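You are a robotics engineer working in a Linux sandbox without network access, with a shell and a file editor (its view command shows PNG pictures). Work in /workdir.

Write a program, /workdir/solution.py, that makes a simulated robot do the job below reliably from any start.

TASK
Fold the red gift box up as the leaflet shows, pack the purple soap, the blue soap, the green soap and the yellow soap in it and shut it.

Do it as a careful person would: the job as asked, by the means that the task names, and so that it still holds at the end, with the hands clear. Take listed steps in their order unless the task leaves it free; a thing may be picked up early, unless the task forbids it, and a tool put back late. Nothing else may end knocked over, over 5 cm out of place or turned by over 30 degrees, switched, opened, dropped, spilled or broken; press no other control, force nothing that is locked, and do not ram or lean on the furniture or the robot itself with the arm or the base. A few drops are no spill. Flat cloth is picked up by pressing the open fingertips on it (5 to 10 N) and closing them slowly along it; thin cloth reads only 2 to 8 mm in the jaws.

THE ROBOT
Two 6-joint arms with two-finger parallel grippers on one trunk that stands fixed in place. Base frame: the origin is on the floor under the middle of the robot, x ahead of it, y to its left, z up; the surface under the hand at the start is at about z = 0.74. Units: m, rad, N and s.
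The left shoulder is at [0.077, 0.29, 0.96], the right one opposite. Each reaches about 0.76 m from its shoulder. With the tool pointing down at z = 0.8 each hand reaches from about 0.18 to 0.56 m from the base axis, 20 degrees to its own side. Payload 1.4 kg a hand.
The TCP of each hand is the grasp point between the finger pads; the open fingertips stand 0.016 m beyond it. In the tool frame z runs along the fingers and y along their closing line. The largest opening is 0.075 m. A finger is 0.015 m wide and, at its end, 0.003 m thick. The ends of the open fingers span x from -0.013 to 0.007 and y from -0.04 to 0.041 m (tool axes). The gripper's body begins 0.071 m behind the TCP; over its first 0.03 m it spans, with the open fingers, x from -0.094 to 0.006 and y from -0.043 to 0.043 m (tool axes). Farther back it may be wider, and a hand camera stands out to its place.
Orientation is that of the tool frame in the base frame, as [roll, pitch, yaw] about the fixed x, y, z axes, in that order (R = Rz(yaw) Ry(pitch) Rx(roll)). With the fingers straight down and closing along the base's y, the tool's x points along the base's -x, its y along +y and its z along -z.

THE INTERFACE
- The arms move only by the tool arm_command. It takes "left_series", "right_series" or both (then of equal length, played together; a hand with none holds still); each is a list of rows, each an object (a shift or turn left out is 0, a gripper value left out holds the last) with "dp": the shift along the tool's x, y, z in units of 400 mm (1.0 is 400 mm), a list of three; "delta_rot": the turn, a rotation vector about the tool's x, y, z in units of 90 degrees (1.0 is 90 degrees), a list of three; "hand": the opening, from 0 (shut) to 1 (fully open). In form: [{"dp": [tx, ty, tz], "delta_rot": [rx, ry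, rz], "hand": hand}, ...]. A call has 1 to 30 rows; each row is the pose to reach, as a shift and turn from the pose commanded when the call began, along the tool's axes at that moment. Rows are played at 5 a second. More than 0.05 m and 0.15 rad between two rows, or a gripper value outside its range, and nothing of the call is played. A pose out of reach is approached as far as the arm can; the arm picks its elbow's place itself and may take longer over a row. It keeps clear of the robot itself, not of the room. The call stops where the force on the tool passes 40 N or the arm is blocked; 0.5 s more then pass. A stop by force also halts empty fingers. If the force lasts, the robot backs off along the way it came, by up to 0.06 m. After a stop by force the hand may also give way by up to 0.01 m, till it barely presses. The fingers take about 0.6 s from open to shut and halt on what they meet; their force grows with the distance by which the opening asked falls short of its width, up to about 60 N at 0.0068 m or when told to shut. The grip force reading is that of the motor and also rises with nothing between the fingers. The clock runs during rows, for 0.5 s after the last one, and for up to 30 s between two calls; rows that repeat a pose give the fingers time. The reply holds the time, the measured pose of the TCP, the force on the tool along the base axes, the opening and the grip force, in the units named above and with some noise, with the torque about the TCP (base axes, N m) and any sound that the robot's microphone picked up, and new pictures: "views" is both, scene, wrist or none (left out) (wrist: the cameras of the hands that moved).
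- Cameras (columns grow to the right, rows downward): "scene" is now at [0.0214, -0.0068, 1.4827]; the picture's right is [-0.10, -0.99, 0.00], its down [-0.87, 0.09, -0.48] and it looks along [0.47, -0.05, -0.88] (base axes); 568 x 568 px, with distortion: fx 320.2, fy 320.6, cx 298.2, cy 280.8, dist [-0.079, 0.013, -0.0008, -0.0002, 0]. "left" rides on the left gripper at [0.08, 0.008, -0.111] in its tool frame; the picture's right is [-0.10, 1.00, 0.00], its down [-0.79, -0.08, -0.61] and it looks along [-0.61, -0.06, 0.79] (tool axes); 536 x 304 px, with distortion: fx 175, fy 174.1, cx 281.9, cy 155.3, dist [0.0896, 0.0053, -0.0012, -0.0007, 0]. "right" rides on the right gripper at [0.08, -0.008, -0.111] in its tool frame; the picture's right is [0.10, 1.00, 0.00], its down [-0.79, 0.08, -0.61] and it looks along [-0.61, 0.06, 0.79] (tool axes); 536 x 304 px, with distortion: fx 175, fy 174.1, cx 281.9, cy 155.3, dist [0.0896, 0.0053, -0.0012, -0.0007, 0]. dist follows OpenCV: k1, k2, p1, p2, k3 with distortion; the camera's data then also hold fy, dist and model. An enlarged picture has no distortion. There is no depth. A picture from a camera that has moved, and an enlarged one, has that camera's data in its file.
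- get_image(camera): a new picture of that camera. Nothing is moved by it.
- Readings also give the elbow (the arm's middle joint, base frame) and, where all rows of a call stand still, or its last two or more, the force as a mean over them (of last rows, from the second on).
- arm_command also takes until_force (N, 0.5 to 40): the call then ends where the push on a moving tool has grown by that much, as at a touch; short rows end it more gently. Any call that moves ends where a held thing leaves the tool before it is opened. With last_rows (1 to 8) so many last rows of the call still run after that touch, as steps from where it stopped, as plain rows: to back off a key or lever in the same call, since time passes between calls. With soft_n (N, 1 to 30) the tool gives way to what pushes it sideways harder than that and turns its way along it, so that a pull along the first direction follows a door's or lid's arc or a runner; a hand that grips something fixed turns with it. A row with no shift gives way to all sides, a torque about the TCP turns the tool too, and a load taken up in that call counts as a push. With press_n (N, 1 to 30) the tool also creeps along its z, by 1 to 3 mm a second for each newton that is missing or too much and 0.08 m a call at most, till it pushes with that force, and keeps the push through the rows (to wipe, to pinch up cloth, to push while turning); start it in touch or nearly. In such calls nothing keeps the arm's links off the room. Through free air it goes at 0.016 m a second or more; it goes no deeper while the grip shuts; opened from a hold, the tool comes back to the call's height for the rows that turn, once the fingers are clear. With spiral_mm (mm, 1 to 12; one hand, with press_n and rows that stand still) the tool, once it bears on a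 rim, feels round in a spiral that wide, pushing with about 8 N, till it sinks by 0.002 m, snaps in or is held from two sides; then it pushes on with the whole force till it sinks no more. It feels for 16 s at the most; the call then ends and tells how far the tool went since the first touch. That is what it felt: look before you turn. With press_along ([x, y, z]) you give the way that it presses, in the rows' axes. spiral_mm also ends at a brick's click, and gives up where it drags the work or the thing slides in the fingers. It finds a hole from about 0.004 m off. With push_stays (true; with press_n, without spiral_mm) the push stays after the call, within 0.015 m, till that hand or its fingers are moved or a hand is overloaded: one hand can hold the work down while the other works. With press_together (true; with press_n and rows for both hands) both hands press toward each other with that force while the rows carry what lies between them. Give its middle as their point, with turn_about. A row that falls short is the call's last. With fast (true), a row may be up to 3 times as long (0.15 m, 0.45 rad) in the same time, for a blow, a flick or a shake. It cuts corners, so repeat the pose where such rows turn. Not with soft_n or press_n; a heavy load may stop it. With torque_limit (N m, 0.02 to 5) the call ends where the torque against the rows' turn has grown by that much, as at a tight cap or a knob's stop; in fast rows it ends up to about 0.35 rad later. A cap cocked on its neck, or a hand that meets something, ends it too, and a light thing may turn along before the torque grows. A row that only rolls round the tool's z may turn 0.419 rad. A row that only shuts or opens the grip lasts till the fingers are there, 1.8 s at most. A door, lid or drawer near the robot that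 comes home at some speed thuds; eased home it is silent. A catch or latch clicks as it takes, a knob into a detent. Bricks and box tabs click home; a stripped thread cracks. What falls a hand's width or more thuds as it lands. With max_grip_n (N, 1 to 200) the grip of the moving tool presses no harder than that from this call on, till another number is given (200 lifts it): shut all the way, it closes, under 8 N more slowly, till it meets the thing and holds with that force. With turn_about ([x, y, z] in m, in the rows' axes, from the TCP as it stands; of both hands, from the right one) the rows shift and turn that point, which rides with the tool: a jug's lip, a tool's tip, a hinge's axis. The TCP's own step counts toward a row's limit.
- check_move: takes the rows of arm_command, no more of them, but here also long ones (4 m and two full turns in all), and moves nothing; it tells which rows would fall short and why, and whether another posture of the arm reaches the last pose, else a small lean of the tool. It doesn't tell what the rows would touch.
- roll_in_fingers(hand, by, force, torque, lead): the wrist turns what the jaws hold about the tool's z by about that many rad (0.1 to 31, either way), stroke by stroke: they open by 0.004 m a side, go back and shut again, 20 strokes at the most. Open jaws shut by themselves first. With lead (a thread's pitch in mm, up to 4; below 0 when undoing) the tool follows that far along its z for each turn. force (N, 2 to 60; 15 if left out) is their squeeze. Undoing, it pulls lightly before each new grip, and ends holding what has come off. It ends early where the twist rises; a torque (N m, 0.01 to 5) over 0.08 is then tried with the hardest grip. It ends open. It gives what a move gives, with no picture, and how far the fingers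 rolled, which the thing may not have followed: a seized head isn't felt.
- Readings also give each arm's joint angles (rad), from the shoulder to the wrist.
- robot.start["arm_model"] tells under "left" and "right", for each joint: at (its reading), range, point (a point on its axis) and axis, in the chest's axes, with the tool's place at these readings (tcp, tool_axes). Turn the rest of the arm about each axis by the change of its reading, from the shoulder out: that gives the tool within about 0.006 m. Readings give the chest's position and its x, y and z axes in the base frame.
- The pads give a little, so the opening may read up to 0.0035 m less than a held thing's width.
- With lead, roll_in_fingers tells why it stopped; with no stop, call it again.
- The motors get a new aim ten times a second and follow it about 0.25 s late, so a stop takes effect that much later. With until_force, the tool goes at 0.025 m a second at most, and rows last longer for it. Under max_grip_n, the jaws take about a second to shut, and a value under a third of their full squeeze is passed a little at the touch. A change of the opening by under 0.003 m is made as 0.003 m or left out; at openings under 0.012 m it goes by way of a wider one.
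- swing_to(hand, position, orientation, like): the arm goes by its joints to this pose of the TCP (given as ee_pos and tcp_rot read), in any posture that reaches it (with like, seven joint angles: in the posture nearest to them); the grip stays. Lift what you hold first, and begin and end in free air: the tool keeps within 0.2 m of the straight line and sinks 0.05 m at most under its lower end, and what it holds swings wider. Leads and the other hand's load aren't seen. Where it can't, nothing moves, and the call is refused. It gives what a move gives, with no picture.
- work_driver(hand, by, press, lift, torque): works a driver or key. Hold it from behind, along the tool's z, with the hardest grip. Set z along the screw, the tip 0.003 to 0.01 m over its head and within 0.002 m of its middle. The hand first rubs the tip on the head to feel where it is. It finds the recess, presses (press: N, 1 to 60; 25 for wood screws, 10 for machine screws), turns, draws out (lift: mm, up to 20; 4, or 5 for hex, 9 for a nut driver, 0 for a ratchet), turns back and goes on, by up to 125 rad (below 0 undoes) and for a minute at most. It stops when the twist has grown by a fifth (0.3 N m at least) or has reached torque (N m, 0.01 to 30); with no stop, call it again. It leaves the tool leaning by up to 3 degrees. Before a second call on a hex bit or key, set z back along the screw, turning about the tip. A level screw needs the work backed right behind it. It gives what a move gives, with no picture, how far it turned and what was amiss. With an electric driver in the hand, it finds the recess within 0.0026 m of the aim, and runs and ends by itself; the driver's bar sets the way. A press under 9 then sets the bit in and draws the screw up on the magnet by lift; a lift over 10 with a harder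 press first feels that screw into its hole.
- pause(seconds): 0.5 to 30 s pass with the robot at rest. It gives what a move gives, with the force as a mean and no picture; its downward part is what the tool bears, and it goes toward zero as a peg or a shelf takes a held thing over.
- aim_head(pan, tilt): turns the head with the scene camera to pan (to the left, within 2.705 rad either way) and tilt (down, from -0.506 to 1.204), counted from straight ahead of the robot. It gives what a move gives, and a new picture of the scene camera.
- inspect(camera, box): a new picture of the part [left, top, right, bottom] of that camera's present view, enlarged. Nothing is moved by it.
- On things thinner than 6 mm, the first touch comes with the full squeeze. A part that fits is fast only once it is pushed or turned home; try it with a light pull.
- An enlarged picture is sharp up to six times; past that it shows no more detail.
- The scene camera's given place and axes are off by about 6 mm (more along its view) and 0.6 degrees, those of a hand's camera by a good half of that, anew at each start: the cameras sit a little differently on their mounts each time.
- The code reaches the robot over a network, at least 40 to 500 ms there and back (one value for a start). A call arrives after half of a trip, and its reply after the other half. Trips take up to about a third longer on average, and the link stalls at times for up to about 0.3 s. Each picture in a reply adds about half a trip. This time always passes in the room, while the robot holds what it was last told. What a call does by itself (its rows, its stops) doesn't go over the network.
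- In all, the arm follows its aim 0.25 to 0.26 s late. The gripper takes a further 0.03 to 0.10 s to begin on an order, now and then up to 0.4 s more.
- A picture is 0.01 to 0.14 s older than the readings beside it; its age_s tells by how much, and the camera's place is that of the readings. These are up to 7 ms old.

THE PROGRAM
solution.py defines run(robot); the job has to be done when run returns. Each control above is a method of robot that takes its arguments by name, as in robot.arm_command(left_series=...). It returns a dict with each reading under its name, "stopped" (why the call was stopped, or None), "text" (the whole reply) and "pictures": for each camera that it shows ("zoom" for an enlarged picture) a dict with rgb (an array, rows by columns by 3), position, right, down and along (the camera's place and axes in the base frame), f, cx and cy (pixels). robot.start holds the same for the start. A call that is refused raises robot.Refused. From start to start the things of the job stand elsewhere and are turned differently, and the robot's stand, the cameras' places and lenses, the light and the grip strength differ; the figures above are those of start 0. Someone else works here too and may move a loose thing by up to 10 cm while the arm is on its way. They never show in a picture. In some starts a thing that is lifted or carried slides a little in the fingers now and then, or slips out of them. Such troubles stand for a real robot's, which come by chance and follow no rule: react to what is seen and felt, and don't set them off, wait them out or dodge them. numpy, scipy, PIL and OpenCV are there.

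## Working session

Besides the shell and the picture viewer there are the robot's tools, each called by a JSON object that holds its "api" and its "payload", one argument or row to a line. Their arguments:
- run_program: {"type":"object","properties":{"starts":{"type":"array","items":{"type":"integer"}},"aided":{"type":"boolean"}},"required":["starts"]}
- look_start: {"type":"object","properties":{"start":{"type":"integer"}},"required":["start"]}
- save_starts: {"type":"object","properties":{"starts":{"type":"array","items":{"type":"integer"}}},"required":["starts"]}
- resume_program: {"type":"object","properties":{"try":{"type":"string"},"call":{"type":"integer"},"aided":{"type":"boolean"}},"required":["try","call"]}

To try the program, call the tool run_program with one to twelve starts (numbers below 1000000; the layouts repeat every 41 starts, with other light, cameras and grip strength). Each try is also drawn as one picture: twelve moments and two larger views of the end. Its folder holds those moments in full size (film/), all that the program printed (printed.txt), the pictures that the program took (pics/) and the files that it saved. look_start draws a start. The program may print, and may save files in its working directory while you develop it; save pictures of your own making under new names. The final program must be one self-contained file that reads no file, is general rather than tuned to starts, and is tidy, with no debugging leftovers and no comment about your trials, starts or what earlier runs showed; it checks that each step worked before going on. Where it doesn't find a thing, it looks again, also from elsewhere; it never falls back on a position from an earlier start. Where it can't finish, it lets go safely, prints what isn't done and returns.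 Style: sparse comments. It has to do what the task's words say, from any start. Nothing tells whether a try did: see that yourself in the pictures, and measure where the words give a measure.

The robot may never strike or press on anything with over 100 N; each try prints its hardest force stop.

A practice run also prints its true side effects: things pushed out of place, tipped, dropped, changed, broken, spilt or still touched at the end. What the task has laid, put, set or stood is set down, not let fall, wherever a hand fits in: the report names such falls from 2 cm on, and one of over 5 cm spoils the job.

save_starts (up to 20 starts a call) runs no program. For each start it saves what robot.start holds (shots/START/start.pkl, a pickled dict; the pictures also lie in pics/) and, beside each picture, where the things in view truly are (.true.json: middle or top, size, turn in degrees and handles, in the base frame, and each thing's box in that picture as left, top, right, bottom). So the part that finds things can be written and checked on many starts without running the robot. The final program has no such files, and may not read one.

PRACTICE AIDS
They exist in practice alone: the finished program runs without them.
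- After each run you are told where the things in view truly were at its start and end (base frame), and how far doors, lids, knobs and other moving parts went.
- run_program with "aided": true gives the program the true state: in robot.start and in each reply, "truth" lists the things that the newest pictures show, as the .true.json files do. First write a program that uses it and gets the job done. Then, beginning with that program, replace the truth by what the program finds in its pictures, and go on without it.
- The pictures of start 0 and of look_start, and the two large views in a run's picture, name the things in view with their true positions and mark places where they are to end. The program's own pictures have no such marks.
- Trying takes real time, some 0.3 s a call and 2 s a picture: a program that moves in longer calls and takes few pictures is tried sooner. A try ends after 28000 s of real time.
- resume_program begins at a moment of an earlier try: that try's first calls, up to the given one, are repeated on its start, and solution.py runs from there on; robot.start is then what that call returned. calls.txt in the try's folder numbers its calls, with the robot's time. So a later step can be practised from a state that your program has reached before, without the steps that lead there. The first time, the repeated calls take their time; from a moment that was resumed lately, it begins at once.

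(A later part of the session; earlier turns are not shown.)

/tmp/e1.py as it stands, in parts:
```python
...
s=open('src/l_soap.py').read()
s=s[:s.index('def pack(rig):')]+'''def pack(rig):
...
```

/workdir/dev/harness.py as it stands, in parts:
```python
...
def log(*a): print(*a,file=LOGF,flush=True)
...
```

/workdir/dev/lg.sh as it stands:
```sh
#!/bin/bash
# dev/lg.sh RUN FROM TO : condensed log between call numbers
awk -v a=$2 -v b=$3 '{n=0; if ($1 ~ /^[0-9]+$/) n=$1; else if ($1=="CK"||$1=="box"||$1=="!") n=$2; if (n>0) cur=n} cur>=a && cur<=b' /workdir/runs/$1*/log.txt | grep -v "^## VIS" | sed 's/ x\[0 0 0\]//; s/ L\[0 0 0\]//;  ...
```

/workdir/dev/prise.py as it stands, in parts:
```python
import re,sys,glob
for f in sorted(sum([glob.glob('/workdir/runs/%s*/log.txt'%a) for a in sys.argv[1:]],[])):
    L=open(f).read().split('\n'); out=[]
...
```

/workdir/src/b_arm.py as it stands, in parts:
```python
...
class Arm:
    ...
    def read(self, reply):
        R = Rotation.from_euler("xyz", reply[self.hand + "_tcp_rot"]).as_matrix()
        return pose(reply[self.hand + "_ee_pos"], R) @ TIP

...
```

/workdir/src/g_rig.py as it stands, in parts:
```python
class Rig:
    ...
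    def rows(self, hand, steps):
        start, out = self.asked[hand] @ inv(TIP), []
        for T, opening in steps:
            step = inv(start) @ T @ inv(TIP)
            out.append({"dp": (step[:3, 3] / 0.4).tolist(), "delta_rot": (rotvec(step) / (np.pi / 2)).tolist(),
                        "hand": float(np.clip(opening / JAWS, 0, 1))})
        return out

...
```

```bash
cd /workdir; cat /tmp/dry_b.txt | grep -v " OK " ; grep -c OK /tmp/dry_b.txt; for r in 48 75 70; do echo == $r; grep -n "job .*ear" -A9 runs/088_start$r/log.txt | tail -42 | head -22| sed 's/^[0-9]*[-:] *//; s/ x\[0 0 0\]//; s/ L\[0 0 0\]//; s/  */ /g' | cut -c1-170; done
```

```text
1 p1L p0L p2L drag[170,45] s p2L p3L T s p2L f T f p2L p3L f f FAILED there is no way to fold the back ear+ | 172 132s
32 p0L p1L hookR80/40 FAILED there is no way to fold the side+ | 22 37s
29
== 48
294 4 -5 w0 e[-11 0 24] F[-3 1 8] t-15 | e[1 2 2] F[-1 -1 11] t2
295 4 -5 w0 e[-10 0 24] F[-3 2 9] t-15 | e[2 1 2] F[-1 -1 8] t2
box 300 97,235,12 moved [ 0. -0.] 0.1 err [-1. 1.] 0.8 [0.02] side+ 79/78 fe+ 74/73 be+ -18 side- 83 fe- -4 be- -32/-32
CK 303 before front ear- t=915 clock=537
job front ear- left z [-0.42 0.65 -0.63] x [0.7 0.6 0.2] p [ -88. -106.] | pin [-38. 46.] [-0.05 0.04 -1. ] from -4
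307 4 -4 w0 e[-3 -1 8] F[0 -1 4] t-0 | e[0 1 1] F[0 -1 11] t-0
308 4 -4 w0 e[-5 0 7] F[-2 -2 6] t-6 | e[0 1 1] F[0 0 12] t0
309 4 -4 w0 e[-5 0 9] F[-4 -1 11] t-12 | e[0 1 1] F[-1 -1 12] t1
310 4 -4 w0 e[-5 0 10] F[-4 -3 13] t-15 | e[0 2 1] F[0 2 9] t1
box 315 96,234,12 moved [0. 0.] 0.0 err [-2. 1.] 0.8 [0.02] side+ 79/78 fe+ 73/73 be+ -18 side- 82 fe- -5 be- -32/-32
CK 318 before front ear- t=943 clock=561
job front ear- left z [-0.75 0.04 -0.66] x [ 0.1 1. -0.1] p [-118. -120.] | pin [-11. 56.] [ 0.17 -0.15 -0.97] from -5
322 4 -5 w0 e[-11 1 15] F[2 0 7] t-0 | e[0 2 2] F[1 -2 15] t1
323 4 -5 w0 e[-15 1 21] F[-2 0 9] t-13 | e[0 2 2] F[1 -1 13] t2
324 4 -5 w0 e[-10 -1 24] F[-3 1 7] t-15 | e[0 1 2] F[0 -1 10] t2
325 4 -5 w0 e[-9 -2 24] F[-3 2 6] t-15 | e[0 1 2] F[1 -1 10] t2
box 330 97,234,12 moved [-0. -0.] 0.0 err [-1. 1.] 0.9 [0.02] side+ 79/78 fe+ 73/73 be+ -18 side- 83 fe- -4 be- -32/-31
CK 333 before front ear- t=971 clock=590
job front ear- left z [-0.77 0.22 -0.6 ] x [ 0.3 0.9 -0.1] p [-115. -112.] | pin [-18. 36.] [-0.01 -0.06 -1. ] from -4
337 4 -4 w0 e[-14 -1 23] F[1 1 8] t-1 | e[0 1 2] F[0 1 8] t1
338 4 -4 w0 e[-14 -3 29] F[-2 0 12] t-15 | e[0 1 2] F[0 1 12] t1
339 4 -4 w0 e[-10 -5 30] F[-4 -1 10] t-15 | e[0 1 2] F[0 1 11] t1
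== 75
346 4 -22 w0 e[14 -5 20] F[-1 0 33] t-14 | e[5 1 0] F[1 -1 11] t-1
347 4 -22 w0 e[8 -5 26] F[3 -5 31] t-15 | e[4 0 0] F[5 -3 9] t-1
348 4 -22 w0 e[8 -6 26] F[3 -3 30] t-15 | e[4 0 0] F[3 -2 8] t-1
box 353 120,194,22 moved [-0. -0.] 0.0 err [ 1. -1.] -0.5 [0.04] front 91 rim 85 inner 94 side+ 88 fe+ 90/90 be+ -22/-22 side- 90 fe- 90 be- -33/-31
CK 354 before back ear+ t=1082 clock=823
job back ear+ right z [ 0.38 -0.49 -0.78] x [ 0.4 -0.6 0.6] p [117. 80.] | pin [ 57. -10.] [-0.13 0.19 -0.97] from -22
358 4 -22 w0 e[15 -6 22] F[2 2 19] t0 | e[3 2 1] F[-3 1 10] t-2
! 359 stopped in row 1 (right hand): the force on the tool passed its limit at 45 N (the readings are from after the stop); the commanded pose is now the measured one
box 364 120,198,20 moved [-2. -4.] -2.1 err [ 0. -1.] -0.6 [0.05] front 90 rim 85 inner 94 side+ 88 fe+ 90/90 be+ -22/-23 side- 90 fe- 90 be- -33/-31
CK 365 before back ear+ t=1106 clock=850
job back ear+ right z [ 0.57 -0.37 -0.74] x [ 0.6 -0.4 0.7] p [135. 96.] | pin [ 51. -38.] [-0.15 0.2 -0.97] from -22
369 4 -22 w0 e[9 -7 26] F[1 2 21] t-1 | e[-4 0 2] F[-3 0 13] t-2
! 370 stopped in row 1 (right hand): the force on the tool passed its limit at 42 N (the readings are from after the stop); the commanded pose is now the measured one
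box 375 116,197,18 moved [ 4. -0.] -1.7 err [ 1. -1.] -0.3 [0.05] front 90 rim 85 inner 94 side+ 88/88 fe+ 91 be+ -23/-23 side- 90/89 fe- 90 be- -33/-31
CK 376 before back ear+ t=1128 clock=877
job back ear+ right z [ 0.51 -0.41 -0.75] x [ 0.5 -0.5 0.7] p [129. 85.] | pin [54. -6.] [-0.11 0.06 -0.99] from -23
380 4 -23 w0 e[12 -8 25] F[1 2 21] t0 | e[-1 -2 3] F[4 -1 13] t-4
! 381 stopped in row 1 (right hand): the force on the tool passed its limit at 42 N (the readings are from after the stop); the commanded pose is now the measured one
box 386 113,196,16 moved [ 3. -0.] -1.6 err [ 0. -1.] 0.1 [0.05] front 91 rim 85 inner 94 side+ 88 fe+ 91/90 be+ -22/-22 side- 90 fe- 90 be- -32/-31
CK 387 before back ear+ t=1152 clock=904
job back ear+ right z [ 0.53 -0.31 -0.79] x [ 0.4 -0.8 0.5] p [121. 80.] | pin [ 46. -38.] [-0.25 0.01 -0.97] from -22
391 4 -22 w0 e[8 -5 18] F[0 1 19] t1 | e[3 -1 3] F[0 0 12] t0
== 70
326 4 -25 w0 e[4 -2 29] F[4 -3 26] t-15 | e[1 5 8] F[-1 0 14] t2
327 4 -25 w0 e[3 -2 29] F[4 -1 27] t-15 | e[1 5 7] F[-1 1 15] t3
box 332 94,-127,-21 moved [ 0. -1.] 0.6 err [-0. -0.] -0.3 [0.03] front 91 rim 85 inner 93 side+ 88 fe+ 94 be+ -24/-26 side- 89 fe- 90 be- -11/-10
CK 333 before back ear+ t=859 clock=608
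job back ear+ right z [ 0.51 -0.51 -0.69] x [ 0.2 -0.7 0.7] p [111. 82.] | pin [ 51. -38.] [-0.15 0.2 -0.97] from -24
337 4 -24 w0 e[10 -3 18] F[3 2 14] t-1 | e[3 4 7] F[0 -1 15] t2
338 4 -24 w0 e[12 3 13] F[6 1 18] t-15 | e[4 5 10] F[2 -2 17] t4
339 4 -24 w0 e[10 6 13] F[8 2 15] t-15 | e[4 4 9] F[4 -2 15] t5
340 4 -24 w0 e[10 6 14] F[2 4 12] t-15 | e[4 4 9] F[-1 -2 14] t6
box 345 100,-126,-20 moved [-5. -4.] 1.1 err [-0. -1.] -0.2 [0.03] front 91 rim 85 inner 93 side+ 88 fe+ 94 be+ -34/-35 side- 89 fe- 90 be- -11/-10
CK 346 before back ear+ t=882 clock=633
job back ear+ right z [ 0.46 -0.36 -0.81] x [ 0.5 -0.6 0.6] p [133. 85.] | pin [-46. -46.] [-0.16 0.18 -0.97] from -34
351 4 -34 w0 e[2 -4 14] F[-2 2 18] t3 | e[7 0 0] F[-3 2 10] t-1
352 4 -34 w0 e[7 -6 18] F[-2 4 31] t-8 | e[6 0 1] F[-2 1 9] t-1
353 4 -34 w0 e[7 -6 23] F[1 1 34] t-15 | e[6 1 1] F[-2 2 10] t-1
354 4 -34 w0 e[4 -6 25] F[2 -4 33] t-15 | e[6 1 1] F[0 2 9] t-1
box 359 100,-126,-20 moved [-0. 0.] -0.3 err [-0. -1.] 0.5 [0.04] front 91 rim 85 inner 93 side+ 89 fe+ 94 be+ -34/-35 side- 89 fe- 90 be- -11/-10
CK 360 before back ear+ t=908 clock=662
job back ear+ right z [ 0.47 -0.45 -0.76] x [ 0.3 -0.7 0.6] p [120. 76.] | pin [47. 12.] [-0.12 0.24 -0.96] from -34
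364 4 -34 w0 e[8 -1 16] F[2 1 13] t5 | e[6 3 2] F[-2 0 12] t-2
365 4 -34 w0 e[13 0 13] F[6 1 19] t-9 | e[7 4 8] F[1 -2 17] t-0
366 4 -34 w0 e[12 2 15] F[8 2 23] t-15 | e[7 4 9] F[4 -4 16] t1
```

```bash
cd /workdir && cat > dev/jobs.py <<'EOF'
# python dev/jobs.py RUN PATTERN [MAXLINES] : one block per job with the result
import sys,glob,re
for f in sorted(glob.glob('/workdir/runs/%s*/log.txt'%sys.argv[1])):
    L=open(f).read().split('\n'); m=int(sys.argv[3]) if len(sys.argv)>3 else 0
    for i,l in enumerate(L):
        if l.startswith('  job') and re.search(sys.argv[2],l):
            j=next(k for k in range(i+1,len(L)) if L[k].startswith(('  box','CK','## F')) or k==len(L)-1)
            name=re.match(r'  job (.*?) (left|right)',l)[1].replace('front ear','fe').replace('back ear','be')
            res=re.search(r' '+re.escape(name)+r' (\S+)',L[j]); rows=[x for x in L[i+1:j] if re.match(r'\s+\d+ \d+',x)]
            sq=lambda s:re.sub(r'\s+',' ',s.replace('front ear','fe').replace('back ear','be').replace(' x[0 0 0]','').replace(' L[0 0 0]','')).strip()
            print(f.split('/')[-2][9:],L[i-1].split()[1],sq(l[5:].split('| pin')[0]),'=>',res and res[1],'last',rows and rows[-1].split()[1])
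            for x in rows[-m:] if m else []: print('     ',sq(x)[:150])
EOF
python dev/jobs.py 088 "ear" | awk '!($1==48 && $2>230) && !($1==75 && $2>335) && !($1==70 && $2>300)'
```

```text
41 145 fe+ left z [-0.11 0.62 -0.77] x [0.5 0.7 0.5] p [ 77. -114.] => 14 last 27
41 160 fe+ left z [-0.42 0.38 -0.82] x [0.6 0.8 0. ] p [ 63. -114.] => 78 last 27
41 179 fe- left z [-0.35 0.69 -0.63] x [0.9 0.5 0.1] p [-111. -98.] => -30 last 4
41 192 fe- left z [-0.29 0.71 -0.64] x [0.9 0.5 0.1] p [-103. -103.] => -19 last 4
41 205 fe- left z [-0.3 0.72 -0.63] x [0.8 0.5 0.2] p [ -93. -106.] => 78 last 27
41 682 be+ right z [-0.2 -0.33 -0.92] x [ 0.1 -0.9 0.3] p [ 70. 120.] => 91/92 last 27
41 697 be- right z [ 0.02 0.05 -1. ] x [ 0.1 -1. -0. ] p [-85. 128.] => 92/92 last 27
44 206 fe+ left z [-0.27 0.61 -0.74] x [0.2 0.8 0.6] p [ 82. -120.] => 75/73 last 27
44 227 fe- left z [-0.35 0.69 -0.63] x [0.9 0.5 0.1] p [ -94. -106.] => 76 last 27
44 352 be+ left z [-0.44 -0.26 -0.86] x [ 0.9 -0.2 -0.4] p [ 81. 117.] => 94/95 last 27
44 370 be- right z [-0.16 -0.15 -0.98] x [ 0.9 0.4 -0.2] p [-84. 118.] => 91/91 last 27
48 222 fe+ left z [-0.41 0.13 -0.9 ] x [-0. 1. 0.2] p [ 75. -124.] => 73/73 last 27
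53 221 fe+ left z [ 0.33 0.27 -0.9 ] x [0.8 0.4 0.4] p [ 147. -100.] => -19/-20 last 4
53 235 fe+ left z [ 0.45 0.06 -0.89] x [0.9 0.2 0.5] p [ 145. -118.] => None last 4
57 189 fe+ right z [ 0.74 0.14 -0.66] x [-0.4 0.9 -0.3] p [ 129. -115.] => -26 last 4
57 202 fe+ right z [ 0.39 0.25 -0.89] x [0.8 0.4 0.5] p [ 145. -102.] => -2 last 4
57 216 fe+ left z [-0.62 0.02 -0.78] x [ 0.2 1. -0.1] p [ 72. -123.] => -20 last 4
57 229 fe+ left z [-0.68 -0.09 -0.73] x [-0.4 0.9 0.2] p [ 87. -126.] => 76 last 27
57 250 fe- right z [ 0.26 -0.03 -0.97] x [0.8 0.6 0.2] p [ -91. -125.] => 80/78 last 27
57 332 be- right z [-0.16 -0.15 -0.98] x [ 0.9 0.4 -0.2] p [-90. 120.] => 92/93 last 27
57 363 be+ left z [-0.64 -0.19 -0.74] x [ 0.8 -0.1 -0.6] p [ 79. 117.] => 102 last 27
66 170 fe+ left z [-0.27 0.61 -0.74] x [0.2 0.8 0.6] p [ 90. -115.] => -29/-28 last 4
66 181 fe+ left z [-0.4 0.46 -0.79] x [0. 0.9 0.5] p [ 86. -123.] => 79/78 last 27
66 200 fe- left z [-0.16 0.76 -0.63] x [0.9 0.3 0.2] p [ -98. -105.] => 77 last 27
66 283 be+ left z [-0.38 0.02 -0.93] x [ 0.9 -0.3 -0.4] p [ 88. 119.] => 93/96 last 27
66 301 be- right z [ 0.09 -0.27 -0.96] x [ 0.3 0.9 -0.2] p [-79. 124.] => 87/89 last 27
70 165 fe- left z [-0.26 0.71 -0.65] x [0.9 0.4 0.1] p [ -87. -110.] => 74 last 27
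70 184 fe+ left z [-0.69 0.26 -0.67] x [-0.1 -1. -0.3] p [ 87. -127.] => 52/50 last 27
70 199 fe+ left z [-0.21 0.63 -0.75] x [ 1. -0. -0.3] p [ 62. -94.] => 76/74 last 27
70 281 be+ right z [ 0.45 -0.32 -0.84] x [ 0.6 -0.6 0.5] p [135. 88.] => -26/-27 last 4
70 294 be+ right z [ 0.48 -0.36 -0.8 ] x [ 0.4 -0.8 0.6] p [120. 79.] => -25/-26 last 4
75 187 fe+ left z [-0.05 0.58 -0.81] x [0.3 0.8 0.5] p [ 80. -116.] => 5 last 27
75 205 fe+ left z [-0.31 0.26 -0.91] x [-0.3 0.9 0.4] p [ 68. -118.] => 73 last 27
75 224 fe- right z [ 0.26 -0.03 -0.97] x [0.8 0.6 0.2] p [ -90. -125.] => 78 last 19
75 315 be+ right z [ 0.45 -0.32 -0.84] x [ 0.6 -0.6 0.5] p [129. 86.] => -23/-23 last 4
75 328 be+ right z [ 0.48 -0.33 -0.81] x [ 0.6 -0.6 0.6] p [130. 87.] => -22/-23 last 4
```

```bash
cd /workdir && dev/lg.sh 088_start41 145 159 130; dev/lg.sh 088_start75 187 204 130;  dev/lg.sh 088_start57 214 228 150; dev/lg.sh 088_start53 90 253 170 | grep -v "^[0-9]* [0-9]* \|^CK\|^##\|soap" | cut -c1-150
```

```text
CK 145 before front ear+
job front ear+ left z [-0.11 0.62 -0.77] x [0.5 0.7 0.5] p [ 77. -114.] | pin [3. 4.] [ 0.01 -0. -1. ] from -10
149 4 -10 w0 e[-1 0 4] F[1 0 4] | e[0 2 1] F[1 2 12]
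150 13 79 w0 e[25 -4 0] L[0 2 0] F[16 -9 7] t-2 | e[-4 1 1] F[-2 2 18] t2
151 13 79 w0 e[25 -3 0] L[0 2 0] x[-6 4 -3] F[22 -13 10] t-2 | e[-4 1 1] F[-9 6 17] t2
152 15 101 w0 e[29 -11 -7] L[0 2 0] x[-6 4 -3] F[15 -16 9] t-2 | e[-6 6 1] F[-10 6 20] t3
153 17 123 w0 e[29 -13 -14] L[1 2 0] x[-5 5 -4] F[5 -17 5] t-2 | e[-7 9 1] F[-9 7 20] t4
155 19 deepest 145 true 31 d [-10. 13.] w0 e[23 -21 -14] L[2 1 0] x[-5 5 -4] F[3 -23 8] t-2 | e[-7 13 1] F[-8 11 18] t4
156 27 79 w0 e[2 -1 -6] F[-3 0 0] t-2 | e[-1 0 3] F[0 -1 -1] t4
box 159 153,-189,-36 moved [-11. 10.] -1.8 err [ 0. -0.] 0.8 [0.01] side+ 87/86 fe+ 14 be+ -13/-13 side- 87/88 fe- -38 be- -37/-37
soap green 42,236,-14 moved 0 err [-5. -3. 0.] 1 []
CK 187 before front ear+
job front ear+ left z [-0.05 0.58 -0.81] x [0.3 0.8 0.5] p [ 80. -116.] | pin [28. 21.] [-0.04 -0.01 -1. ] from -19
191 4 -19 w0 e[1 0 3] F[4 -1 7] t-2 | e[0 0 2] F[2 2 13]
192 13 75 w0 e[26 -5 0] L[0 2 0] F[10 -8 6] t-4 | e[-2 0 2] F[-4 1 21]
193 13 75 w0 e[22 -3 1] L[0 2 0] x[-6 4 -4] F[10 -14 11] t-4 | e[-3 2 2] F[-8 7 18]
194 13 75 w0 e[22 -3 1] L[0 2 0] x[-6 4 -4] F[13 -12 10] t-4 | e[-3 2 1] F[-9 5 20]
195 13 75 w0 e[22 -3 1] L[0 2 0] x[-6 4 -3] F[12 -11 10] t-4 | e[-3 2 2] F[-9 4 18] t2
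196 15 98 w0 e[9 -6 -8] L[0 2 0] x[-6 4 -3] F[15 -9 6] t-4 | e[-3 8 2] F[-7 7 14] t2
197 17 122 w0 e[12 -11 -15] L[1 2 0] x[-5 5 -4] F[12 -11 4] t-4 | e[-3 9 2] F[-9 6 16] t2
199 19 deepest 145 true 11 d [-13. 25.] w0 e[7 2 -12] L[2 1 0] x[-4 6 -4] F[-2 -5 -1] t-4 | e[2 2 2] F[-3 6 9]
200 27 75 w0 e[0 3 -5] F[0 0 -1] t-4 | e[3 0 1] F[0 -1 -2]
box 204 171,173,-3 moved [-20. 21.] -13.2 err [ 0. -1.] 0.1 [0.01, 0.01] side+ 90 fe+ 5 be+ -23/-23 side- 85/85 fe- -35 be- -36/-3
box 215 150,97,-31 moved [-0. 0.] 0.0 err [-0. -0.] -0.6 [0.03] side+ 76 fe+ -2 be+ -31/-34 side- 86/86 fe- -38/-36 be- -36/-36
CK 216 before front ear+
job front ear+ left z [-0.62 0.02 -0.78] x [ 0.2 1. -0.1] p [ 72. -123.] | pin [-51. -39.] [ 0.08 -0.01 -1. ] from -2
220 4 -2 w0 e[-19 -2 30] F[6 0 16] | e[2 0 1] F[1 0 9]
221 4 -2 w0 e[-13 -2 27] F[8 -2 19] t-15 | e[2 0 2] F[0 -1 13] t2
222 4 -2 w0 e[2 0 5] F[1 -1 3] t-15 | e[-1 3 1] F[0 0 3]
223 4 -2 w0 e[14 7 -13] F[4 0 3] t-15 | e[-2 3 1] F[0 -1 5]
box 228 156,87,-34 moved [-10. 6.] -3.0 err [-1. 0.] -0.6 [0.18] side+ 65 fe+ -20 be+ -28 side- 85/86 fe- -40/-36 be- -36/-36
box 110 152,109,-25 moved [-0. 0.] 0.0 err [0. 0.] -0.0 [0.02] side- 85 fe- -34 be- -33/-32
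tow_box 152,109,-25 -> 145,109,-45
box 119 159,111,-40 moved [ -9. -10.] 4.8 err [0. 0.] 0.4 [0.03] side- 85 fe- -34 be- -33/-32
tow_box 159,111,-40 -> 145,109,-45
box 125 160,111,-41 moved [-10. -12.] 4.1 err [-0. -0.] -0.3 [0.02] side- 85 fe- -33 be- -32/-32
tow_box 160,111,-41 -> 145,109,-45
box 131 162,110,-41 moved [-12. -12.] 3.6 err [ 0. -0.] 0.2 [0.03] side- 85 fe- -33 be- -33/-32
tow_box 162,110,-41 -> 145,109,-45
box 137 162,112,-42 moved [-11. -14.] 3.4 err [1. 1.] 0.0 [0.03] side- 85 fe- -33 be- -32/-32
tow_box 162,112,-42 -> 145,67,-45
box 143 161,74,-44 moved [ -6. -16.] 1.2 err [0. 1.] -0.3 [0.02] side- 85 fe- -33 be- -33/-32
tow_box 161,74,-44 -> 145,67,-45
box 150 159,71,-44 moved [ -7. -12.] 1.3 err [1. 0.] -0.2 [0.02] side- 85 fe- -33 be- -33/-32
tow_box 159,71,-44 -> 145,67,-45
box 157 159,69,-44 moved [ -9. -12.] 1.0 err [0. 1.] -0.4 [0.04] side- 85 fe- -33 be- -32/-32
tow_box 159,69,-44 -> 145,67,-45
box 164 159,71,-44 moved [ -7. -12.] 1.3 err [0. 1.] -0.1 [0.02] side- 85 fe- -33 be- -32/-32
job side+ left z [-0.04 0.17 -0.98] x [0. 1. 0.2] p [107. 0.] | pin [-39. 3.] [ 0.38 -0.27 -0.88] from 0
box 198 161,68,-44 moved [-4. 1.] -0.3 err [1. 0.] -0.4 [0.02] side+ 87 fe+ -36 be+ -30 side- 84 fe- -33 be- -32/-32
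tow_box 161,68,-44 -> 145,109,-45
box 206 162,108,-41 moved [-13. -10.] 3.6 err [1. 0.] 0.2 [0.02] side+ 84 fe+ -36/-35 be+ -34 side- 85 fe- -32 be- -32/-32
tow_box 162,108,-41 -> 145,109,-45
box 211 162,111,-41 moved [-12. -12.] 3.6 err [0. 0.] 0.2 [0.02] side+ 81 fe+ -35/-34 be+ -36 side- 84 fe- -32 be- -32/-32
tow_box 162,111,-41 -> 145,109,-45
box 216 162,110,-42 moved [-12. -12.] 3.4 err [1. 1.] -0.0 [0.04] side+ 79 fe+ -34/-32 be+ -36 side- 85 fe- -32 be- -33/-32
tow_box 162,110,-42 -> 145,109,-45
box 221 161,111,-41 moved [-12. -12.] 3.8 err [1. 1.] 0.3 [0.06] tilt 1 side+ 77 fe+ -31/-30 be+ -36 side- 85 fe- -33 be- -33/-32
job front ear+ left z [ 0.33 0.27 -0.9 ] x [0.8 0.4 0.4] p [ 147. -100.] | pin [-29. 57.] [ 0.02 0.03 -1. ] from -31
! 226 stopped in row 1 (left hand): the force on the tool passed its limit at 45 N 
box 232 160,113,-37 moved [ 3. -1.] 4.5 err [0. 0.] -0.2 [0.02] side+ 76 fe+ -19/-20 be+ -34 side- 84 fe- -33 be- -32
job front ear+ left z [ 0.45 0.06 -0.89] x [0.9 0.2 0.5] p [ 145. -118.] | pin [-2. 50.] [ 0.03 -0.19 -0.98] from -19
Traceback (most recent call last):
File "solution.py", line 2622, in run
try: MAIN(s); brief('DONE')
~~~~^^^
File "solution.py", line 2630, in <lambda>
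CHUNK=99; LOOK_AWAY=False; WATCH=1; ALSO=[]; MAIN=lambda s:do_the_job(s)
~~~~~~~~~~^^^
File "solution.py", line 2455, in do_the_job
fold(rig, name, jobs, plan)
~~~~^^^^^^^^^^^^^^^^^^^^^^^
File "solution.py", line 2443, in fold
look(rig, earlier)
~~~~^^^^^^^^^^^^^^
File "solution.py", line 1775, in look
see_box(rig, earlier)
~~~~~~~^^^^^^^^^^^^^^
File "solution.py", line 2482, in <lambda>
g=lambda *a,**k:f(old,*a,**k)
~^^^^^^^^^^^^
File "solution.py", line 2534, in _
try: old(s,names)
~~~^^^^^^^^^
File "solution.py", line 2482, in <lambda>
g=lambda *a,**k:f(old,*a,**k)
~^^^^^^^^^^^^
File "solution.py", line 2520, in _
try: return old(s,*a)
~~~^^^^^^
File "solution.py", line 1728, in see_box
raise Failed("the box is not to be seen as it should stand")
<run_path>.Failed: the box is not to be seen as it should stand
```

```bash
cd /workdir && cat > dev/tows.py <<'EOF'
import sys,glob,re,numpy as np
for r in sys.argv[1:]:
  for f in sorted(glob.glob('/workdir/runs/%s*/log.txt'%r)):
    L=open(f).read().split('\n'); out=[]
    for i,l in enumerate(L):
        m=re.match(r'\s+tow_box (\S+) -> (\S+)',l)
        if m:
            a,b=(np.array(x.split(','),float) for x in m.groups()); j=next((k for k in range(i+1,len(L)) if L[k].startswith('  box')),None)
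            if j is None: continue
            c=np.array(L[j].split()[2].split(','),float); d=(b-a)[:2]; u=d/(np.linalg.norm(d)+1e-9); e=c-b
            out.append('%.0f/%.0f:%.0f,%.0f,%.0f'%(np.linalg.norm(d),(b-a)[2],e[:2]@u,e[0]*-u[1]+e[1]*u[0],e[2]))
    print(f.split('/')[-2],' '.join(out))
EOF
python dev/tows.py 088 082 081; dev/lg.sh 088_start66 415 553 170 | grep -v "^CK\|^##" | head -50
```

```text
088_start41 70/36:-8,-5,-2 181/-32:2,-5,0
088_start44 57/-4:-3,-1,0 66/22:-1,-2,0 225/-11:-0,-5,0 49/-33:-1,3,0 49/35:0,-8,-1
088_start48 51/7:-2,-1,0
088_start53 7/-20:-14,-2,5 14/-5:-15,0,4 15/-4:-17,1,4 17/-4:-17,-2,3 48/-3:-12,12,1 17/-1:-14,2,1 15/-1:-14,2,1 14/-1:-14,-2,1 44/-1:-7,-15,4 17/-4:-17,-3,4 17/-4:-17,1,3 17/-3:-16,-1,4
088_start57 60/45:-2,1,-1 48/1:0,1,0 276/-22:-87,-2,3 87/-3:1,-3,0 52/24:-5,2,0
088_start66 73/12:-4,1,0 143/-13:-3,1,1 117/-34:-2,1,0 128/24:-3,0,-0 5/11:1,1,1 7/10:-4,-3,-1
088_start70 100/4:-11,3,0 10/-22:-1,-0,1
088_start75 7/9:-2,-1,-1 102/3:-10,4,0 87/22:-2,1,0
082_start16 54/52:-8,8,-1 145/-10:1,-4,0 133/-11:-2,-1,-0 5/12:2,1,0 21/14:-2,1,0 45/0:-7,2,1 23/11:0,1,-1
082_start21 71/-14:-8,1,0 4/45:-2,1,-1 237/1:-2,-0,-0 34/-3:-4,2,0 139/16:-5,-1,-0
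082_start25 
082_start26 90/28:-4,-6,-1 19/-9:3,-1,-0 183/0:-3,-2,-0
082_start34 7/9:-1,-2,-1 188/12:-5,-0,0 84/0:-1,-2,0 267/-12:-0,-5,0
082_start7 56/18:-6,-1,0 134/0:-1,-3,1 106/-34:0,0,0 136/11:-1,1,1
081_start1 
416 57 deepest 122 true 119 d [-0. -3.] w30 e[1 0 2] L[0 -3 -3] x[-1 1 -1] F[2 6 4] t-3 | e[2 0 1] F[-1 0 20]
417 65 85 w30 e[1 0 -1] F[0 -1 -1] t-3 | e[0 1 1] F[-2 0 -3]
box 420 169,405,12 moved [ 0. -2.] 0.1 err [-1. -1.] -0.4 [0.04] front 90/90 rim 85/79 inner 93/100 flap 59/60 side+ 89/89 fe+ 80 be+ 95/96 wing+ 90/90 side- 89 fe- 90 be
soap yellow 46,709,-98 moved 0 err [-4. -5. 0.] 1 []
job lid right z [ 0. -0.53 -0.85] x [1. 0. 0.] p [ 0. 264.] | pin [22. 17.] [-0.18 0.37 -0.91] from 0,59
425 4 0,59 w72 e[3 -1 -1] F[1 1 1] t-6 | e[0 -1 -1] F[-2 -2 7] t-2
! 426 stopped in row 14 (right hand): the force on the tool passed its limit at 41 N 
box 431 162,423,10 moved [ 3. -18.] -1.4 err [-1. -1.] 0.2 [0.01] front 90/90 rim 85/79 inner 93/100 back 2 lid 26/28 flap 60/60 side+ 89/89 fe+ 80 be+ 95/96 wing+ 90 sid
soap yellow 46,709,-99 moved 0 err [-4. -5. 0.] 0 []
job lid right z [ 0. -0.53 -0.85] x [1. 0. 0.] p [ 0. 224.] | pin [10. 3.] [-0.15 0.13 -0.98] from 26,60
436 4 26,60 w72 e[1 1 0] F[1 1 1] | e[-2 -3 -1] F[0 0 7]
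437 26 42,60 w72 e[1 0 -2] F[-1 -2 0] | e[-1 -1 -3] F[1 0 -2]
box 440 162,423,10 moved [ 0. -0.] 0.2 err [-1. -1.] 0.3 [0.02] front 89/90 rim 85/79 inner 93/100 lid 38/38 flap 61/60 side+ 89/89 fe+ 80 be+ 95/96 wing+ 90 side- 88 fe-
job back right z [-0.17 -0.82 -0.55] x [ 1. -0.1 -0.1] p [ 0. 140.] | pin [-17. 15.] [-0.11 0.12 -0.99] from 0,38
box 447 152,423,1 moved [11. -0.] -9.5 err [-1. -0.] -0.2 [0.01] front 90/90 rim 85/79 inner 93/100 back 4/-0 lid 26 flap 61 side+ 89/89 fe+ 80/90 be+ 94/96 wing+ 89/90 s
soap yellow 47,709,-98 moved 1 err [-4. -5. 0.] 1 []
tow_box 152,423,1 -> 145,423,11
box 453 149,426,10 moved [-5. -3.] -1.0 err [-1. -0.] 0.2 [0.01] front 90 rim 85 inner 94 back 4 lid 27 flap 60 side+ 89/89 fe+ 80 be+ 94/96 wing+ 89 side- 88 fe- 90 be- 
job back right z [-0.17 -0.82 -0.55] x [ 1. -0.1 -0.1] p [-40. 137.] | pin [52. -3.] [-0.07 -0.01 -1. ] from 4,27
457 3 4,70 w0 e[1 0 5] F[-1 10 8] | e[-1 -12 0] F[3 -1 10] t-5
458 3 4,70 w0 e[0 -2 4] F[-1 9 6] t-5 | e[0 -13 0] F[2 -2 12] t-4
459 3 4,70 w0 e[-1 -1 0] F[-1 8 7] t-8 | e[0 -14 0] F[2 -3 11] t-4
460 5 table 4,70 w0 e[-2 4 0] L[0 0 -4] F[-4 21 17] t-8 | e[2 -16 0] F[1 -2 14] t-3
! 461 stopped in row 4 (right hand): the force on the tool passed its limit at 40 N 
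! 465 stopped in row 17 (right hand): the force on the tool passed its limit at 45 N 
box 468 103,499,10 moved [ 33. -79.] -0.4 err [-1. -1.] -0.2 [0.01, 0.02] front 90/90 rim 85/79 inner 94/100 lid 37 flap 61 side+ 89/89 fe+ 80/90 be+ 93/95 wing+ 89/90 si
soap green 45,617,-108 moved 6 err [-3. -2. 0.] -1 []
soap purple 144,647,-109 moved 2 err [-4. -4. 0.] 2 []
soap yellow 46,709,-98 moved 1 err [-4. -5. 0.] 1 []
job back right z [-0.17 -0.82 -0.55] x [ 1. -0.1 -0.1] p [ 0. 139.] | pin [-20. -9.] [-0.04 -0.02 -1. ] from 1,37
473 3 1,73 w0 e[-34 -5 6] F[0 7 5] t12 | e[1 -4 -1] F[4 0 10] t-3
474 3 1,73 w0 e[-25 -8 5] F[-4 7 4] t8 | e[2 -7 -1] F[1 -3 9] t-2
475 3 1,73 w0 e[-26 -12 6] F[-1 12 10] t4 | e[2 -8 -1] F[2 -2 10] t-2
476 3 1,73 w0 e[-28 -15 4] F[-1 14 13] | e[2 -10 -1] F[0 -5 10] t-2
box 482 85,535,13 moved [ 9. -39.] 3.1 err [-1. -1.] -0.1 [0.02, 0.02] front 90 rim 85 inner 94 lid 38 flap 62 side+ 89/89 fe+ 80 be+ 93 wing+ 89/90 side- 89 fe- 90 be- 8
soap green 29,653,-116 moved 39 err [-1. -2. 0.] 2 []
soap purple 135,674,-116 moved 29 err [-5. -4. 0.] 1 []
soap yellow 48,723,-108 moved 14 err [-0. -3. 0.] -1 []
job back right z [-0.17 -0.82 -0.55] x [ 1. -0.1 -0.1] p [ 40. 140.] | pin [-22. 5.] [-0. 0.04 -1. ] from 0,38
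488 3 0,74 w0 e[-33 -1 3] F[0 9 7] t12 | e[2 -4 -1] F[1 0 5]
489 3 0,74 w0 e[-18 -7 -1] F[-2 7 7] t10 | e[2 -6 -1] F[-3 -5 6]
490 3 0,74 w0 e[-18 -9 1] F[-1 8 7] t10 | e[2 -7 -1] F[-1 -4 7]
491 3 0,74 w0 e[-18 -9 1] F[-2 7 6] t10 | e[2 -7 -1] F[-1 -3 7]
box 498 98,564,32 moved [-26. -18.] 19.0 err [-0. -0.] -0.1 [0.05, 0.05] front 91 rim 86 inner 94 lid 30 flap 62 side+ 89 fe+ 81 be+ 93 wing+ 90 side- 88 fe- 90 be- 87 wi
soap green 7,684,44 moved 38 err [-2. -2. 0.] -1 []
soap purple 125,700,23 moved 28 err [-10. -13. 0.] -14 []
soap yellow 50,741,-125 moved 18 err [-2. -3. 0.] 2 []
job back right z [-0.5 -0.72 -0.48] x [ 0.9 -0.4 -0.3] p [ 20. 142.] | pin [-23. -16.] [-0.17 -0.03 -0.99] from 0,30
503 3 0,74 w0 e[-26 11 -1] F[4 5 4] t9 | e[4 0 -1] F[2 0 6]
504 3 0,74 w0 e[-18 3 4] F[-2 3 4] t10 | e[4 -2 -1] F[-1 -2 6]
```

```bash
cd /workdir && python dev/jobs.py 088 "job front (left|right)" 0 | grep -v "from 0,0,0\|from 0,.,." | cut -c1-130; for a in "57 300 308" "70 244 252" "44 285 306" "41 252 290"; do set -- $a; dev/lg.sh 088_start$1 $2 $3 180 | grep -v "^CK\|^##\|^soap\|^[0-9]* [0-9] press\|^[0-9]* 1[01] " | sed 's/ the force on the tool passed its limit at//' | head -13; done
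```

```text
41 222 front left z [-0.64 0.03 -0.77] x [ 0.8 0. -0.6] p [ -18. -152.] => 42 last 69
41 251 front left z [-0.5 0. -0.87] x [ 0.9 0. -0.5] p [ 46. -78.] => 43 last 4
41 262 front left z [-0.34 0. -0.94] x [ 0.9 0. -0.3] p [ 46. -78.] => 54 last 45
41 319 front left z [-0.34 0. -0.94] x [ 0.9 0. -0.3] p [ 46. -78.] => 52 last 45
41 376 front left z [-0.64 0. -0.77] x [ 0.8 0. -0.6] p [ 23. -78.] => 53 last 45
41 433 front left z [-0.34 0. -0.94] x [ 0.9 0. -0.3] p [ 46. -78.] => 53 last 45
41 491 front left z [-0.34 0. -0.94] x [ 0.9 0. -0.3] p [ 46. -78.] => 52 last 45
41 547 front left z [-0.64 0. -0.77] x [ 0.8 0. -0.6] p [ 23. -78.] => 52 last 45
41 605 front left z [-0.64 0. -0.77] x [ 0.8 0. -0.6] p [ 23. -78.] => 53 last 45
41 661 front left z [-0.64 0. -0.77] x [ 0.8 0. -0.6] p [ 23. -78.] => 90 last 45
44 248 front left z [-0.17 0.04 -0.98] x [ 1. 0. -0.2] p [ 18. -152.] => 33/36 last 69
44 284 front left z [-0.64 0. -0.77] x [ 0.8 0. -0.6] p [ 46. -78.] => 40 last 4
44 297 front left z [-0.64 0. -0.77] x [ 0.8 0. -0.6] p [ 46. -78.] => 54 last 4
44 310 front left z [-0.5 0. -0.87] x [ 0.9 0. -0.5] p [ 46. -78.] => 90 last 45
44 339 front left z [-0.64 0. -0.77] x [ 0.8 0. -0.6] p [ 46. -78.] => 90 last 4
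57 269 front left z [-0.5 0.04 -0.87] x [ 0.9 0. -0.5] p [ 0. -152.] => 40 last 69
57 298 front left z [-0.34 0. -0.94] x [ 0.9 0. -0.3] p [ 46. -78.] => 40 last 4
57 310 front left z [-0.34 0. -0.94] x [ 0.9 0. -0.3] p [ 23. -78.] => 91 last 45
66 222 front left z [-0.17 0.04 -0.98] x [ 1. 0. -0.2] p [ 18. -152.] => 38/41 last 69
66 256 front left z [-0.64 0. -0.77] x [ 0.8 0. -0.6] p [ 46. -78.] => 91 last 45
70 213 front left z [-0.5 0.04 -0.87] x [ 0.9 0. -0.5] p [ 0. -152.] => 38 last 69
70 242 front left z [-0.5 0. -0.87] x [ 0.9 0. -0.5] p [ 46. -78.] => 48 last 4
70 254 front left z [-0.34 0. -0.94] x [ 0.9 0. -0.3] p [ 46. -78.] => 91 last 45
75 245 front left z [-0.5 0.04 -0.87] x [ 0.9 0. -0.5] p [ -18. -152.] => 43 last 69
75 274 front left z [-0.64 0. -0.77] x [ 0.8 0. -0.6] p [ 46. -78.] => 91 last 45
302 4 40,18,3 w60 e[-2 -1 5] F[0 0 1] t3 | e[-1 0 0] F[1 0 13]
303 4 40,18,3 w60 e[-1 0 1] F[0 0 1] t-2 | e[-1 0 0] F[0 0 14]
! 304 stopped in row 14 (left hand): 40 N 
246 4 38,19,3 w60 e[-5 -1 1] F[-1 0 1] t-2 | e[-1 1 2] F[0 0 11]
247 4 38,19,3 w60 e[1 0 -3] F[-3 0 0] t-3 | e[-1 1 2] F[2 2 11]
! 248 stopped in row 13 (left hand): 53 N 
288 4 33,18,3 w60 e[1 -1 2] F[-1 0 1] | e[-3 4 -1] F[-2 1 9] t2
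! 289 stopped in row 12 (left hand): 41 N 
box 294 125,325,-23 moved [-4. 1.] -1.4 err [-1. -0.] 0.0 [0.02] front 40 rim 30 inner 15 side+ 81/80 fe+ 74/75 be+ -25/-24 side- 79/80 fe- 75 be- -24/-24
job front left z [-0.64 0. -0.77] x [ 0.8 0. -0.6] p [ 46. -78.] | pin [ 8. 54.] [ 0.11 -0.35 -0.93] from 40,30,15
301 4 40,30,15 w60 e[0 -2 1] F[0 0 0] t-3 | e[-2 2 1] F[0 0 10]
! 302 stopped in row 9 (left hand): 42 N 
255 4 42,19,3 w60 e[-1 -2 2] F[-1 0 1] | e[-1 1 0] F[-1 0 7]
! 256 stopped in row 13 (left hand): 46 N 
box 261 129,-134,-2 moved [-0. 0.] 0.1 err [-1. -1.] 0.3 [0.02] be+ -13/-13 side- 81 fe- 80 be- -38/-37
job front left z [-0.34 0. -0.94] x [ 0.9 0. -0.3] p [ 46. -78.] | pin [-22. 64.] [ 0.09 -0.37 -0.92] from 43,34,27
266 4 43,34,27 w60 e[1 0 2] F[1 0 1] t2 | e[-2 2 1] F[1 0 12]
267 18 90,90,90 w11 e[-1 -1 7] F[4 -5 11] | e[-1 2 1] F[-1 0 24]
269 30 latch 90,90,90 true 90,56,121,90,90 w10 e[-2 1 4] L[0 0 -3] F[1 0 8] | e[-1 2 -1] F[-2 -1 -3]
press right [-76. -84. 53.] z [ 0.09 -0.37 -0.92] x [ 0.54 0.8 -0.27]
271 2 w0 e[-1 3 2] F[0 0 1]
274 12 w0 e[3 -1 -2] F[1 1 -1]
true 90,60,120
press right [-76. -88. 53.] z [ 0.09 -0.37 -0.92] x [ 0.54 0.8 -0.27]
277 2 w0 e[0 1 1] F[1 1 0]
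```

```bash
cd /workdir && for r in 41 44 57 66 70 75; do echo "== $r"; grep -A7 "latch\|  press " runs/088_start$r/log.txt | awk '/latch/{sub(/^ */,""); printf "\n%s\n", substr($0,1,80)} /^  press/{printf "  P%s%s%s ", $3,$4,$5; if (!z[$7 $8 $9 $10]++) printf "%s ", substr($0,index($0," z "))} / 8 press| 9 press| 10 press/{printf "%s ", substr($0,index($0,"e["),12); printf "%s ", substr($0,index($0,"F["),12)} /^     true/{printf "%s;", $2} /click/{printf "CLICK"}' | sed 's/  */ /g' | cut -c1-520 | (head -7; tail -2); done
```

```text
== 41

269 30 latch 90,90,90 true 90,56,121,90,90 d [-1. -1.] w10 e[-2 1 4] L[0 0 -3] x
 P[-76.-84.53.] z [ 0.09 -0.37 -0.92] x [ 0.54 0.8 -0.27] e[3 2 -1] L[ F[1 2 29] t0 90,60,120; P[-76.-88.53.] e[3 3 -1] L[ F[-2 0 30] t 90,60,119; P[-76.-80.53.] e[3 16 -24] F[2 0 7] t-2 90,60,119; P[-76.-92.53.] e[2 4 0] L[0 F[-3 0 32] t 90,61,119; P[-76.-76.53.] 90,61,119; P[-76.-86.53.] e[2 3 -2] L[ F[2 1 33] t1 90,61,119; P[-76.-82.53.] e[4 3 -5] L[ F[-2 0 31] t 90,61,118;
326 30 latch 90,90,90 true 91,59,121,90,90 d [-1. -2.] w9 e[1 1 0] L[0 0 -3] x[0
 P[-82.-84.52.] z [ 0.03 -0.21 -0.98] x [ 0.18 -0.96 0.21] e[4 2 -1] L[ F[-2 2 26] t 90,60,119; P[-82.-88.52.] e[5 1 0] L[0 F[-1 1 29] t 90,60,119; P[-82.-80.52.] e[6 1 -1] L[ F[-2 0 27] t 90,60,119; P[-82.-92.52.] e[4 1 -1] L[ F[-1 -1 30] 90,60,119; P[-82.-76.52.] e[7 3 -4] L[ F[-1 1 27] t 90,61,119; P[-82.-86.52.] e[4 2 -1] L[ F[-2 1 36] t 90,61,118; P[-82.-82.52.] e[5 2 -1] L[ F[-1 0 34] t 90,62,118;
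383 30 latch 90,90,90 true 90,59,120,90,90 d [-0. -2.] w9 e[1 1 -1] L[0 0 -3] x[
 P[-54.-84.51.] z [ 0.07 -0.22 -0.97] x [ 0.68 0.72 -0.12] e[3 2 0] L[0 F[-2 -1 28] 90,67,113; P[-54.-88.51.] e[5 3 0] L[0 F[-2 0 31] t 90,67,113; P[-54.-80.51.] e[4 3 -1] L[ F[1 1 28] t2 90,67,113; P[-54.-92.51.] e[3 3 0] L[0 F[-1 -1 32] 90,67,113; P[-54.-76.51.] 90,67,113; P[-54.-86.51.] e[2 4 -1] L[ F[-3 -2 35] 90,67,113; P[-54.-82.51.] e[3 4 -1] L[ F[-1 -2 32] 90,67,113;
== 44

317 30 latch 90,90,90 true 90,38,128,90,90 d [-1. -2.] w14 e[-1 6 5] L[0 0 -3] x
 P[-68.-84.53.] z [ 0.3 -0.35 -0.89] x [ 0.03 0.93 -0.36] e[-1 7 -6] L F[-1 0 27] t 90,64,116; P[-68.-88.53.] CLICKe[-1 5 -7] L F[0 -1 28] t 90,80,100;
== 57

318 30 latch 90,90,90 true 90,47,122,90,90 d [-1. -1.] w15 e[-7 7 1] L[0 0 -3] x
 P[-58.-84.52.] z [ 0.46 -0.23 -0.86] x [ 0.23 0.96 -0.13] CLICKe[0 -2 2] L[ F[-1 1 27] t 90,80,100;
== 66

263 30 latch 90,90,90 true 89,44,113,90,90 d [-0. -0.] w19 e[-21 6 16] L[0 0 -3]
 P[-58.-84.52.] z [ 0.28 -0.26 -0.92] x [ 0.23 0.95 -0.2 ] e[5 2 1] L[0 F[0 -1 27] t 90,65,115; P[-58.-88.52.] CLICKe[3 2 -2] L[ F[0 -2 28] t 90,81,99;
== 70

261 30 latch 90,90,90 true 91,32,110,91,91 d [-1. -1.] w22 e[-5 8 21] L[0 0 -3] 
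 P[-71.-84.52.] z [ 0.22 -0.41 -0.88] x [ 0.73 0.67 -0.13] e[4 1 1] L[0 F[-1 2 28] t 90,69,111; P[-71.-88.52.] CLICKe[4 2 -1] L[ F[-1 1 29] t 90,81,100;
== 75

282 30 latch 90,90,90 true 91,24,112,91,91 d [-2. 1.] w19 e[-27 8 30] L[0 0 -3]
 P[-51.-84.51.] z [ 0.01 -0.1 -0.99] x [ 0.17 0.98 -0.1 ] e[5 3 2] L[0 F[-1 -1 34] 90,32,123; P[-51.-88.51.] e[3 3 2] L[0 F[-1 -1 33] 90,37,123; P[-51.-80.51.] e[3 4 -1] L[ F[0 -1 30] t 90,69,110; P[-51.-92.51.] CLICKe[4 5 -2] L[ F[-1 -2 31] 90,82,99;
```

```bash
cd /workdir && grep -B3 "click" runs/088_start41/log.txt | cut -c1-150 | head -5; grep "latch" runs/088_start41/log.txt | cut -c1-110 | tail -5;  grep "     true" runs/088_start41/log.txt | awk '{printf "%s ", $2}' | cut -c250-; dev/lg.sh 088_start57 50 75 150 | grep -v "^CK" | head -14;  dev/lg.sh 088_start57 555 580 150 | grep -v "^CK\|^box" | head -14
```

```text
  press right [-54. -84.  52.] z [ 0.14 -0.28 -0.95] x [ 0.32  0.92 -0.22]
     670 2    w0 e[0 2 0] L[0 0 0] x[0 0 0] F[-2 -1 1] t2
     671 4 press   w0 e[-1 1 4] L[0 0 -9] x[0 0 0] F[-2 -1 16] t2
  ! 672 heard: click, click
     440 30 latch 90,90,90 true 90,60,120,90,90 d [-1. -1.] w9 e[1 1 1] L[0 0 -3] x[0 0 0] F[2 -2 3] t1 | e[1 
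     498 30 latch 90,90,90 true 90,60,119,90,90 d [-0. -1.] w8 e[0 1 0] L[0 0 -3] x[0 0 0] F[0 0 5] t-0 | e[1 
     554 30 latch 90,90,90 true 90,60,120,90,90 d [-1. -1.] w9 e[-5 1 1] L[0 0 -3] x[0 0 0] F[-2 1 2] t-0 | e[
     612 30 latch 90,90,90 true 90,60,120,90,90 d [-0. -1.] w9 e[-1 1 2] L[0 0 -3] x[0 0 0] F[-1 3 5] t1 | e[0
     668 30 latch 90,90,90 true 90,60,119,90,90 d [-0. -0.] w9 e[-1 2 2] L[0 0 -3] x[0 0 0] F[-2 2 4] t1 | e[-
 90,61,118 90,62,118 90,62,118 90,61,119 90,61,119 90,61,119 90,61,118 90,61,119 90,61,118 90,61,118 90,61,119 90,61,119 90,61,118 90,61,118 90,61,118 90,61,118 90,62,118 90,60,119 90,61,119 90,61,119 90,61,118 90,61,118 90,62,118 90,62,118 90,80,100 
carry yellow left 274,395,-42 -> 42,532,59 leans 50 49 tip 0
offset [6. 3.] -0
## pkL(274)
off [ -4. 274. 0.] 74
carry yellow right 279,394,-47 -> 42,372,-139 leans 50 49 tip 0
offset [10. -2.] -3
## pkR(5)
off [-4. -3. 0.] 2
carry green right 412,388,6 -> 222,432,42 leans 50 49 tip 0
offset [0. 0.] 0
soap green 227,440,-140 moved 10 err [-0. -1. 0.] -1 []
## pkR(10)
off [-9. -3. 0.] -2
carry purple left 210,550,4 -> 219,336,15 leans 36 35 tip 0
offset [10. -1.] 9
soap purple 224,558,-10 moved 16 err [-0. -3. 0.] 0 []
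soap yellow 150,580,39 moved 15 err [-2. -2. 0.] 0 []
## PKL(222)
off [ -62. -214. -3.] -25
carry purple left 224,558,-10 -> 219,336,15 leans 43 33 tip 9
offset [0. 0.] 0
## PKL(4)
off [-5. -1. -5.] -4
carry green left 44,536,-146 -> 125,378,-165 leans 14 18 tip 12
offset [-5. 0.] -0
soap green 126,385,17 moved 7 err [ 1. -0. 0.] 2 []
## PKL(7)
```

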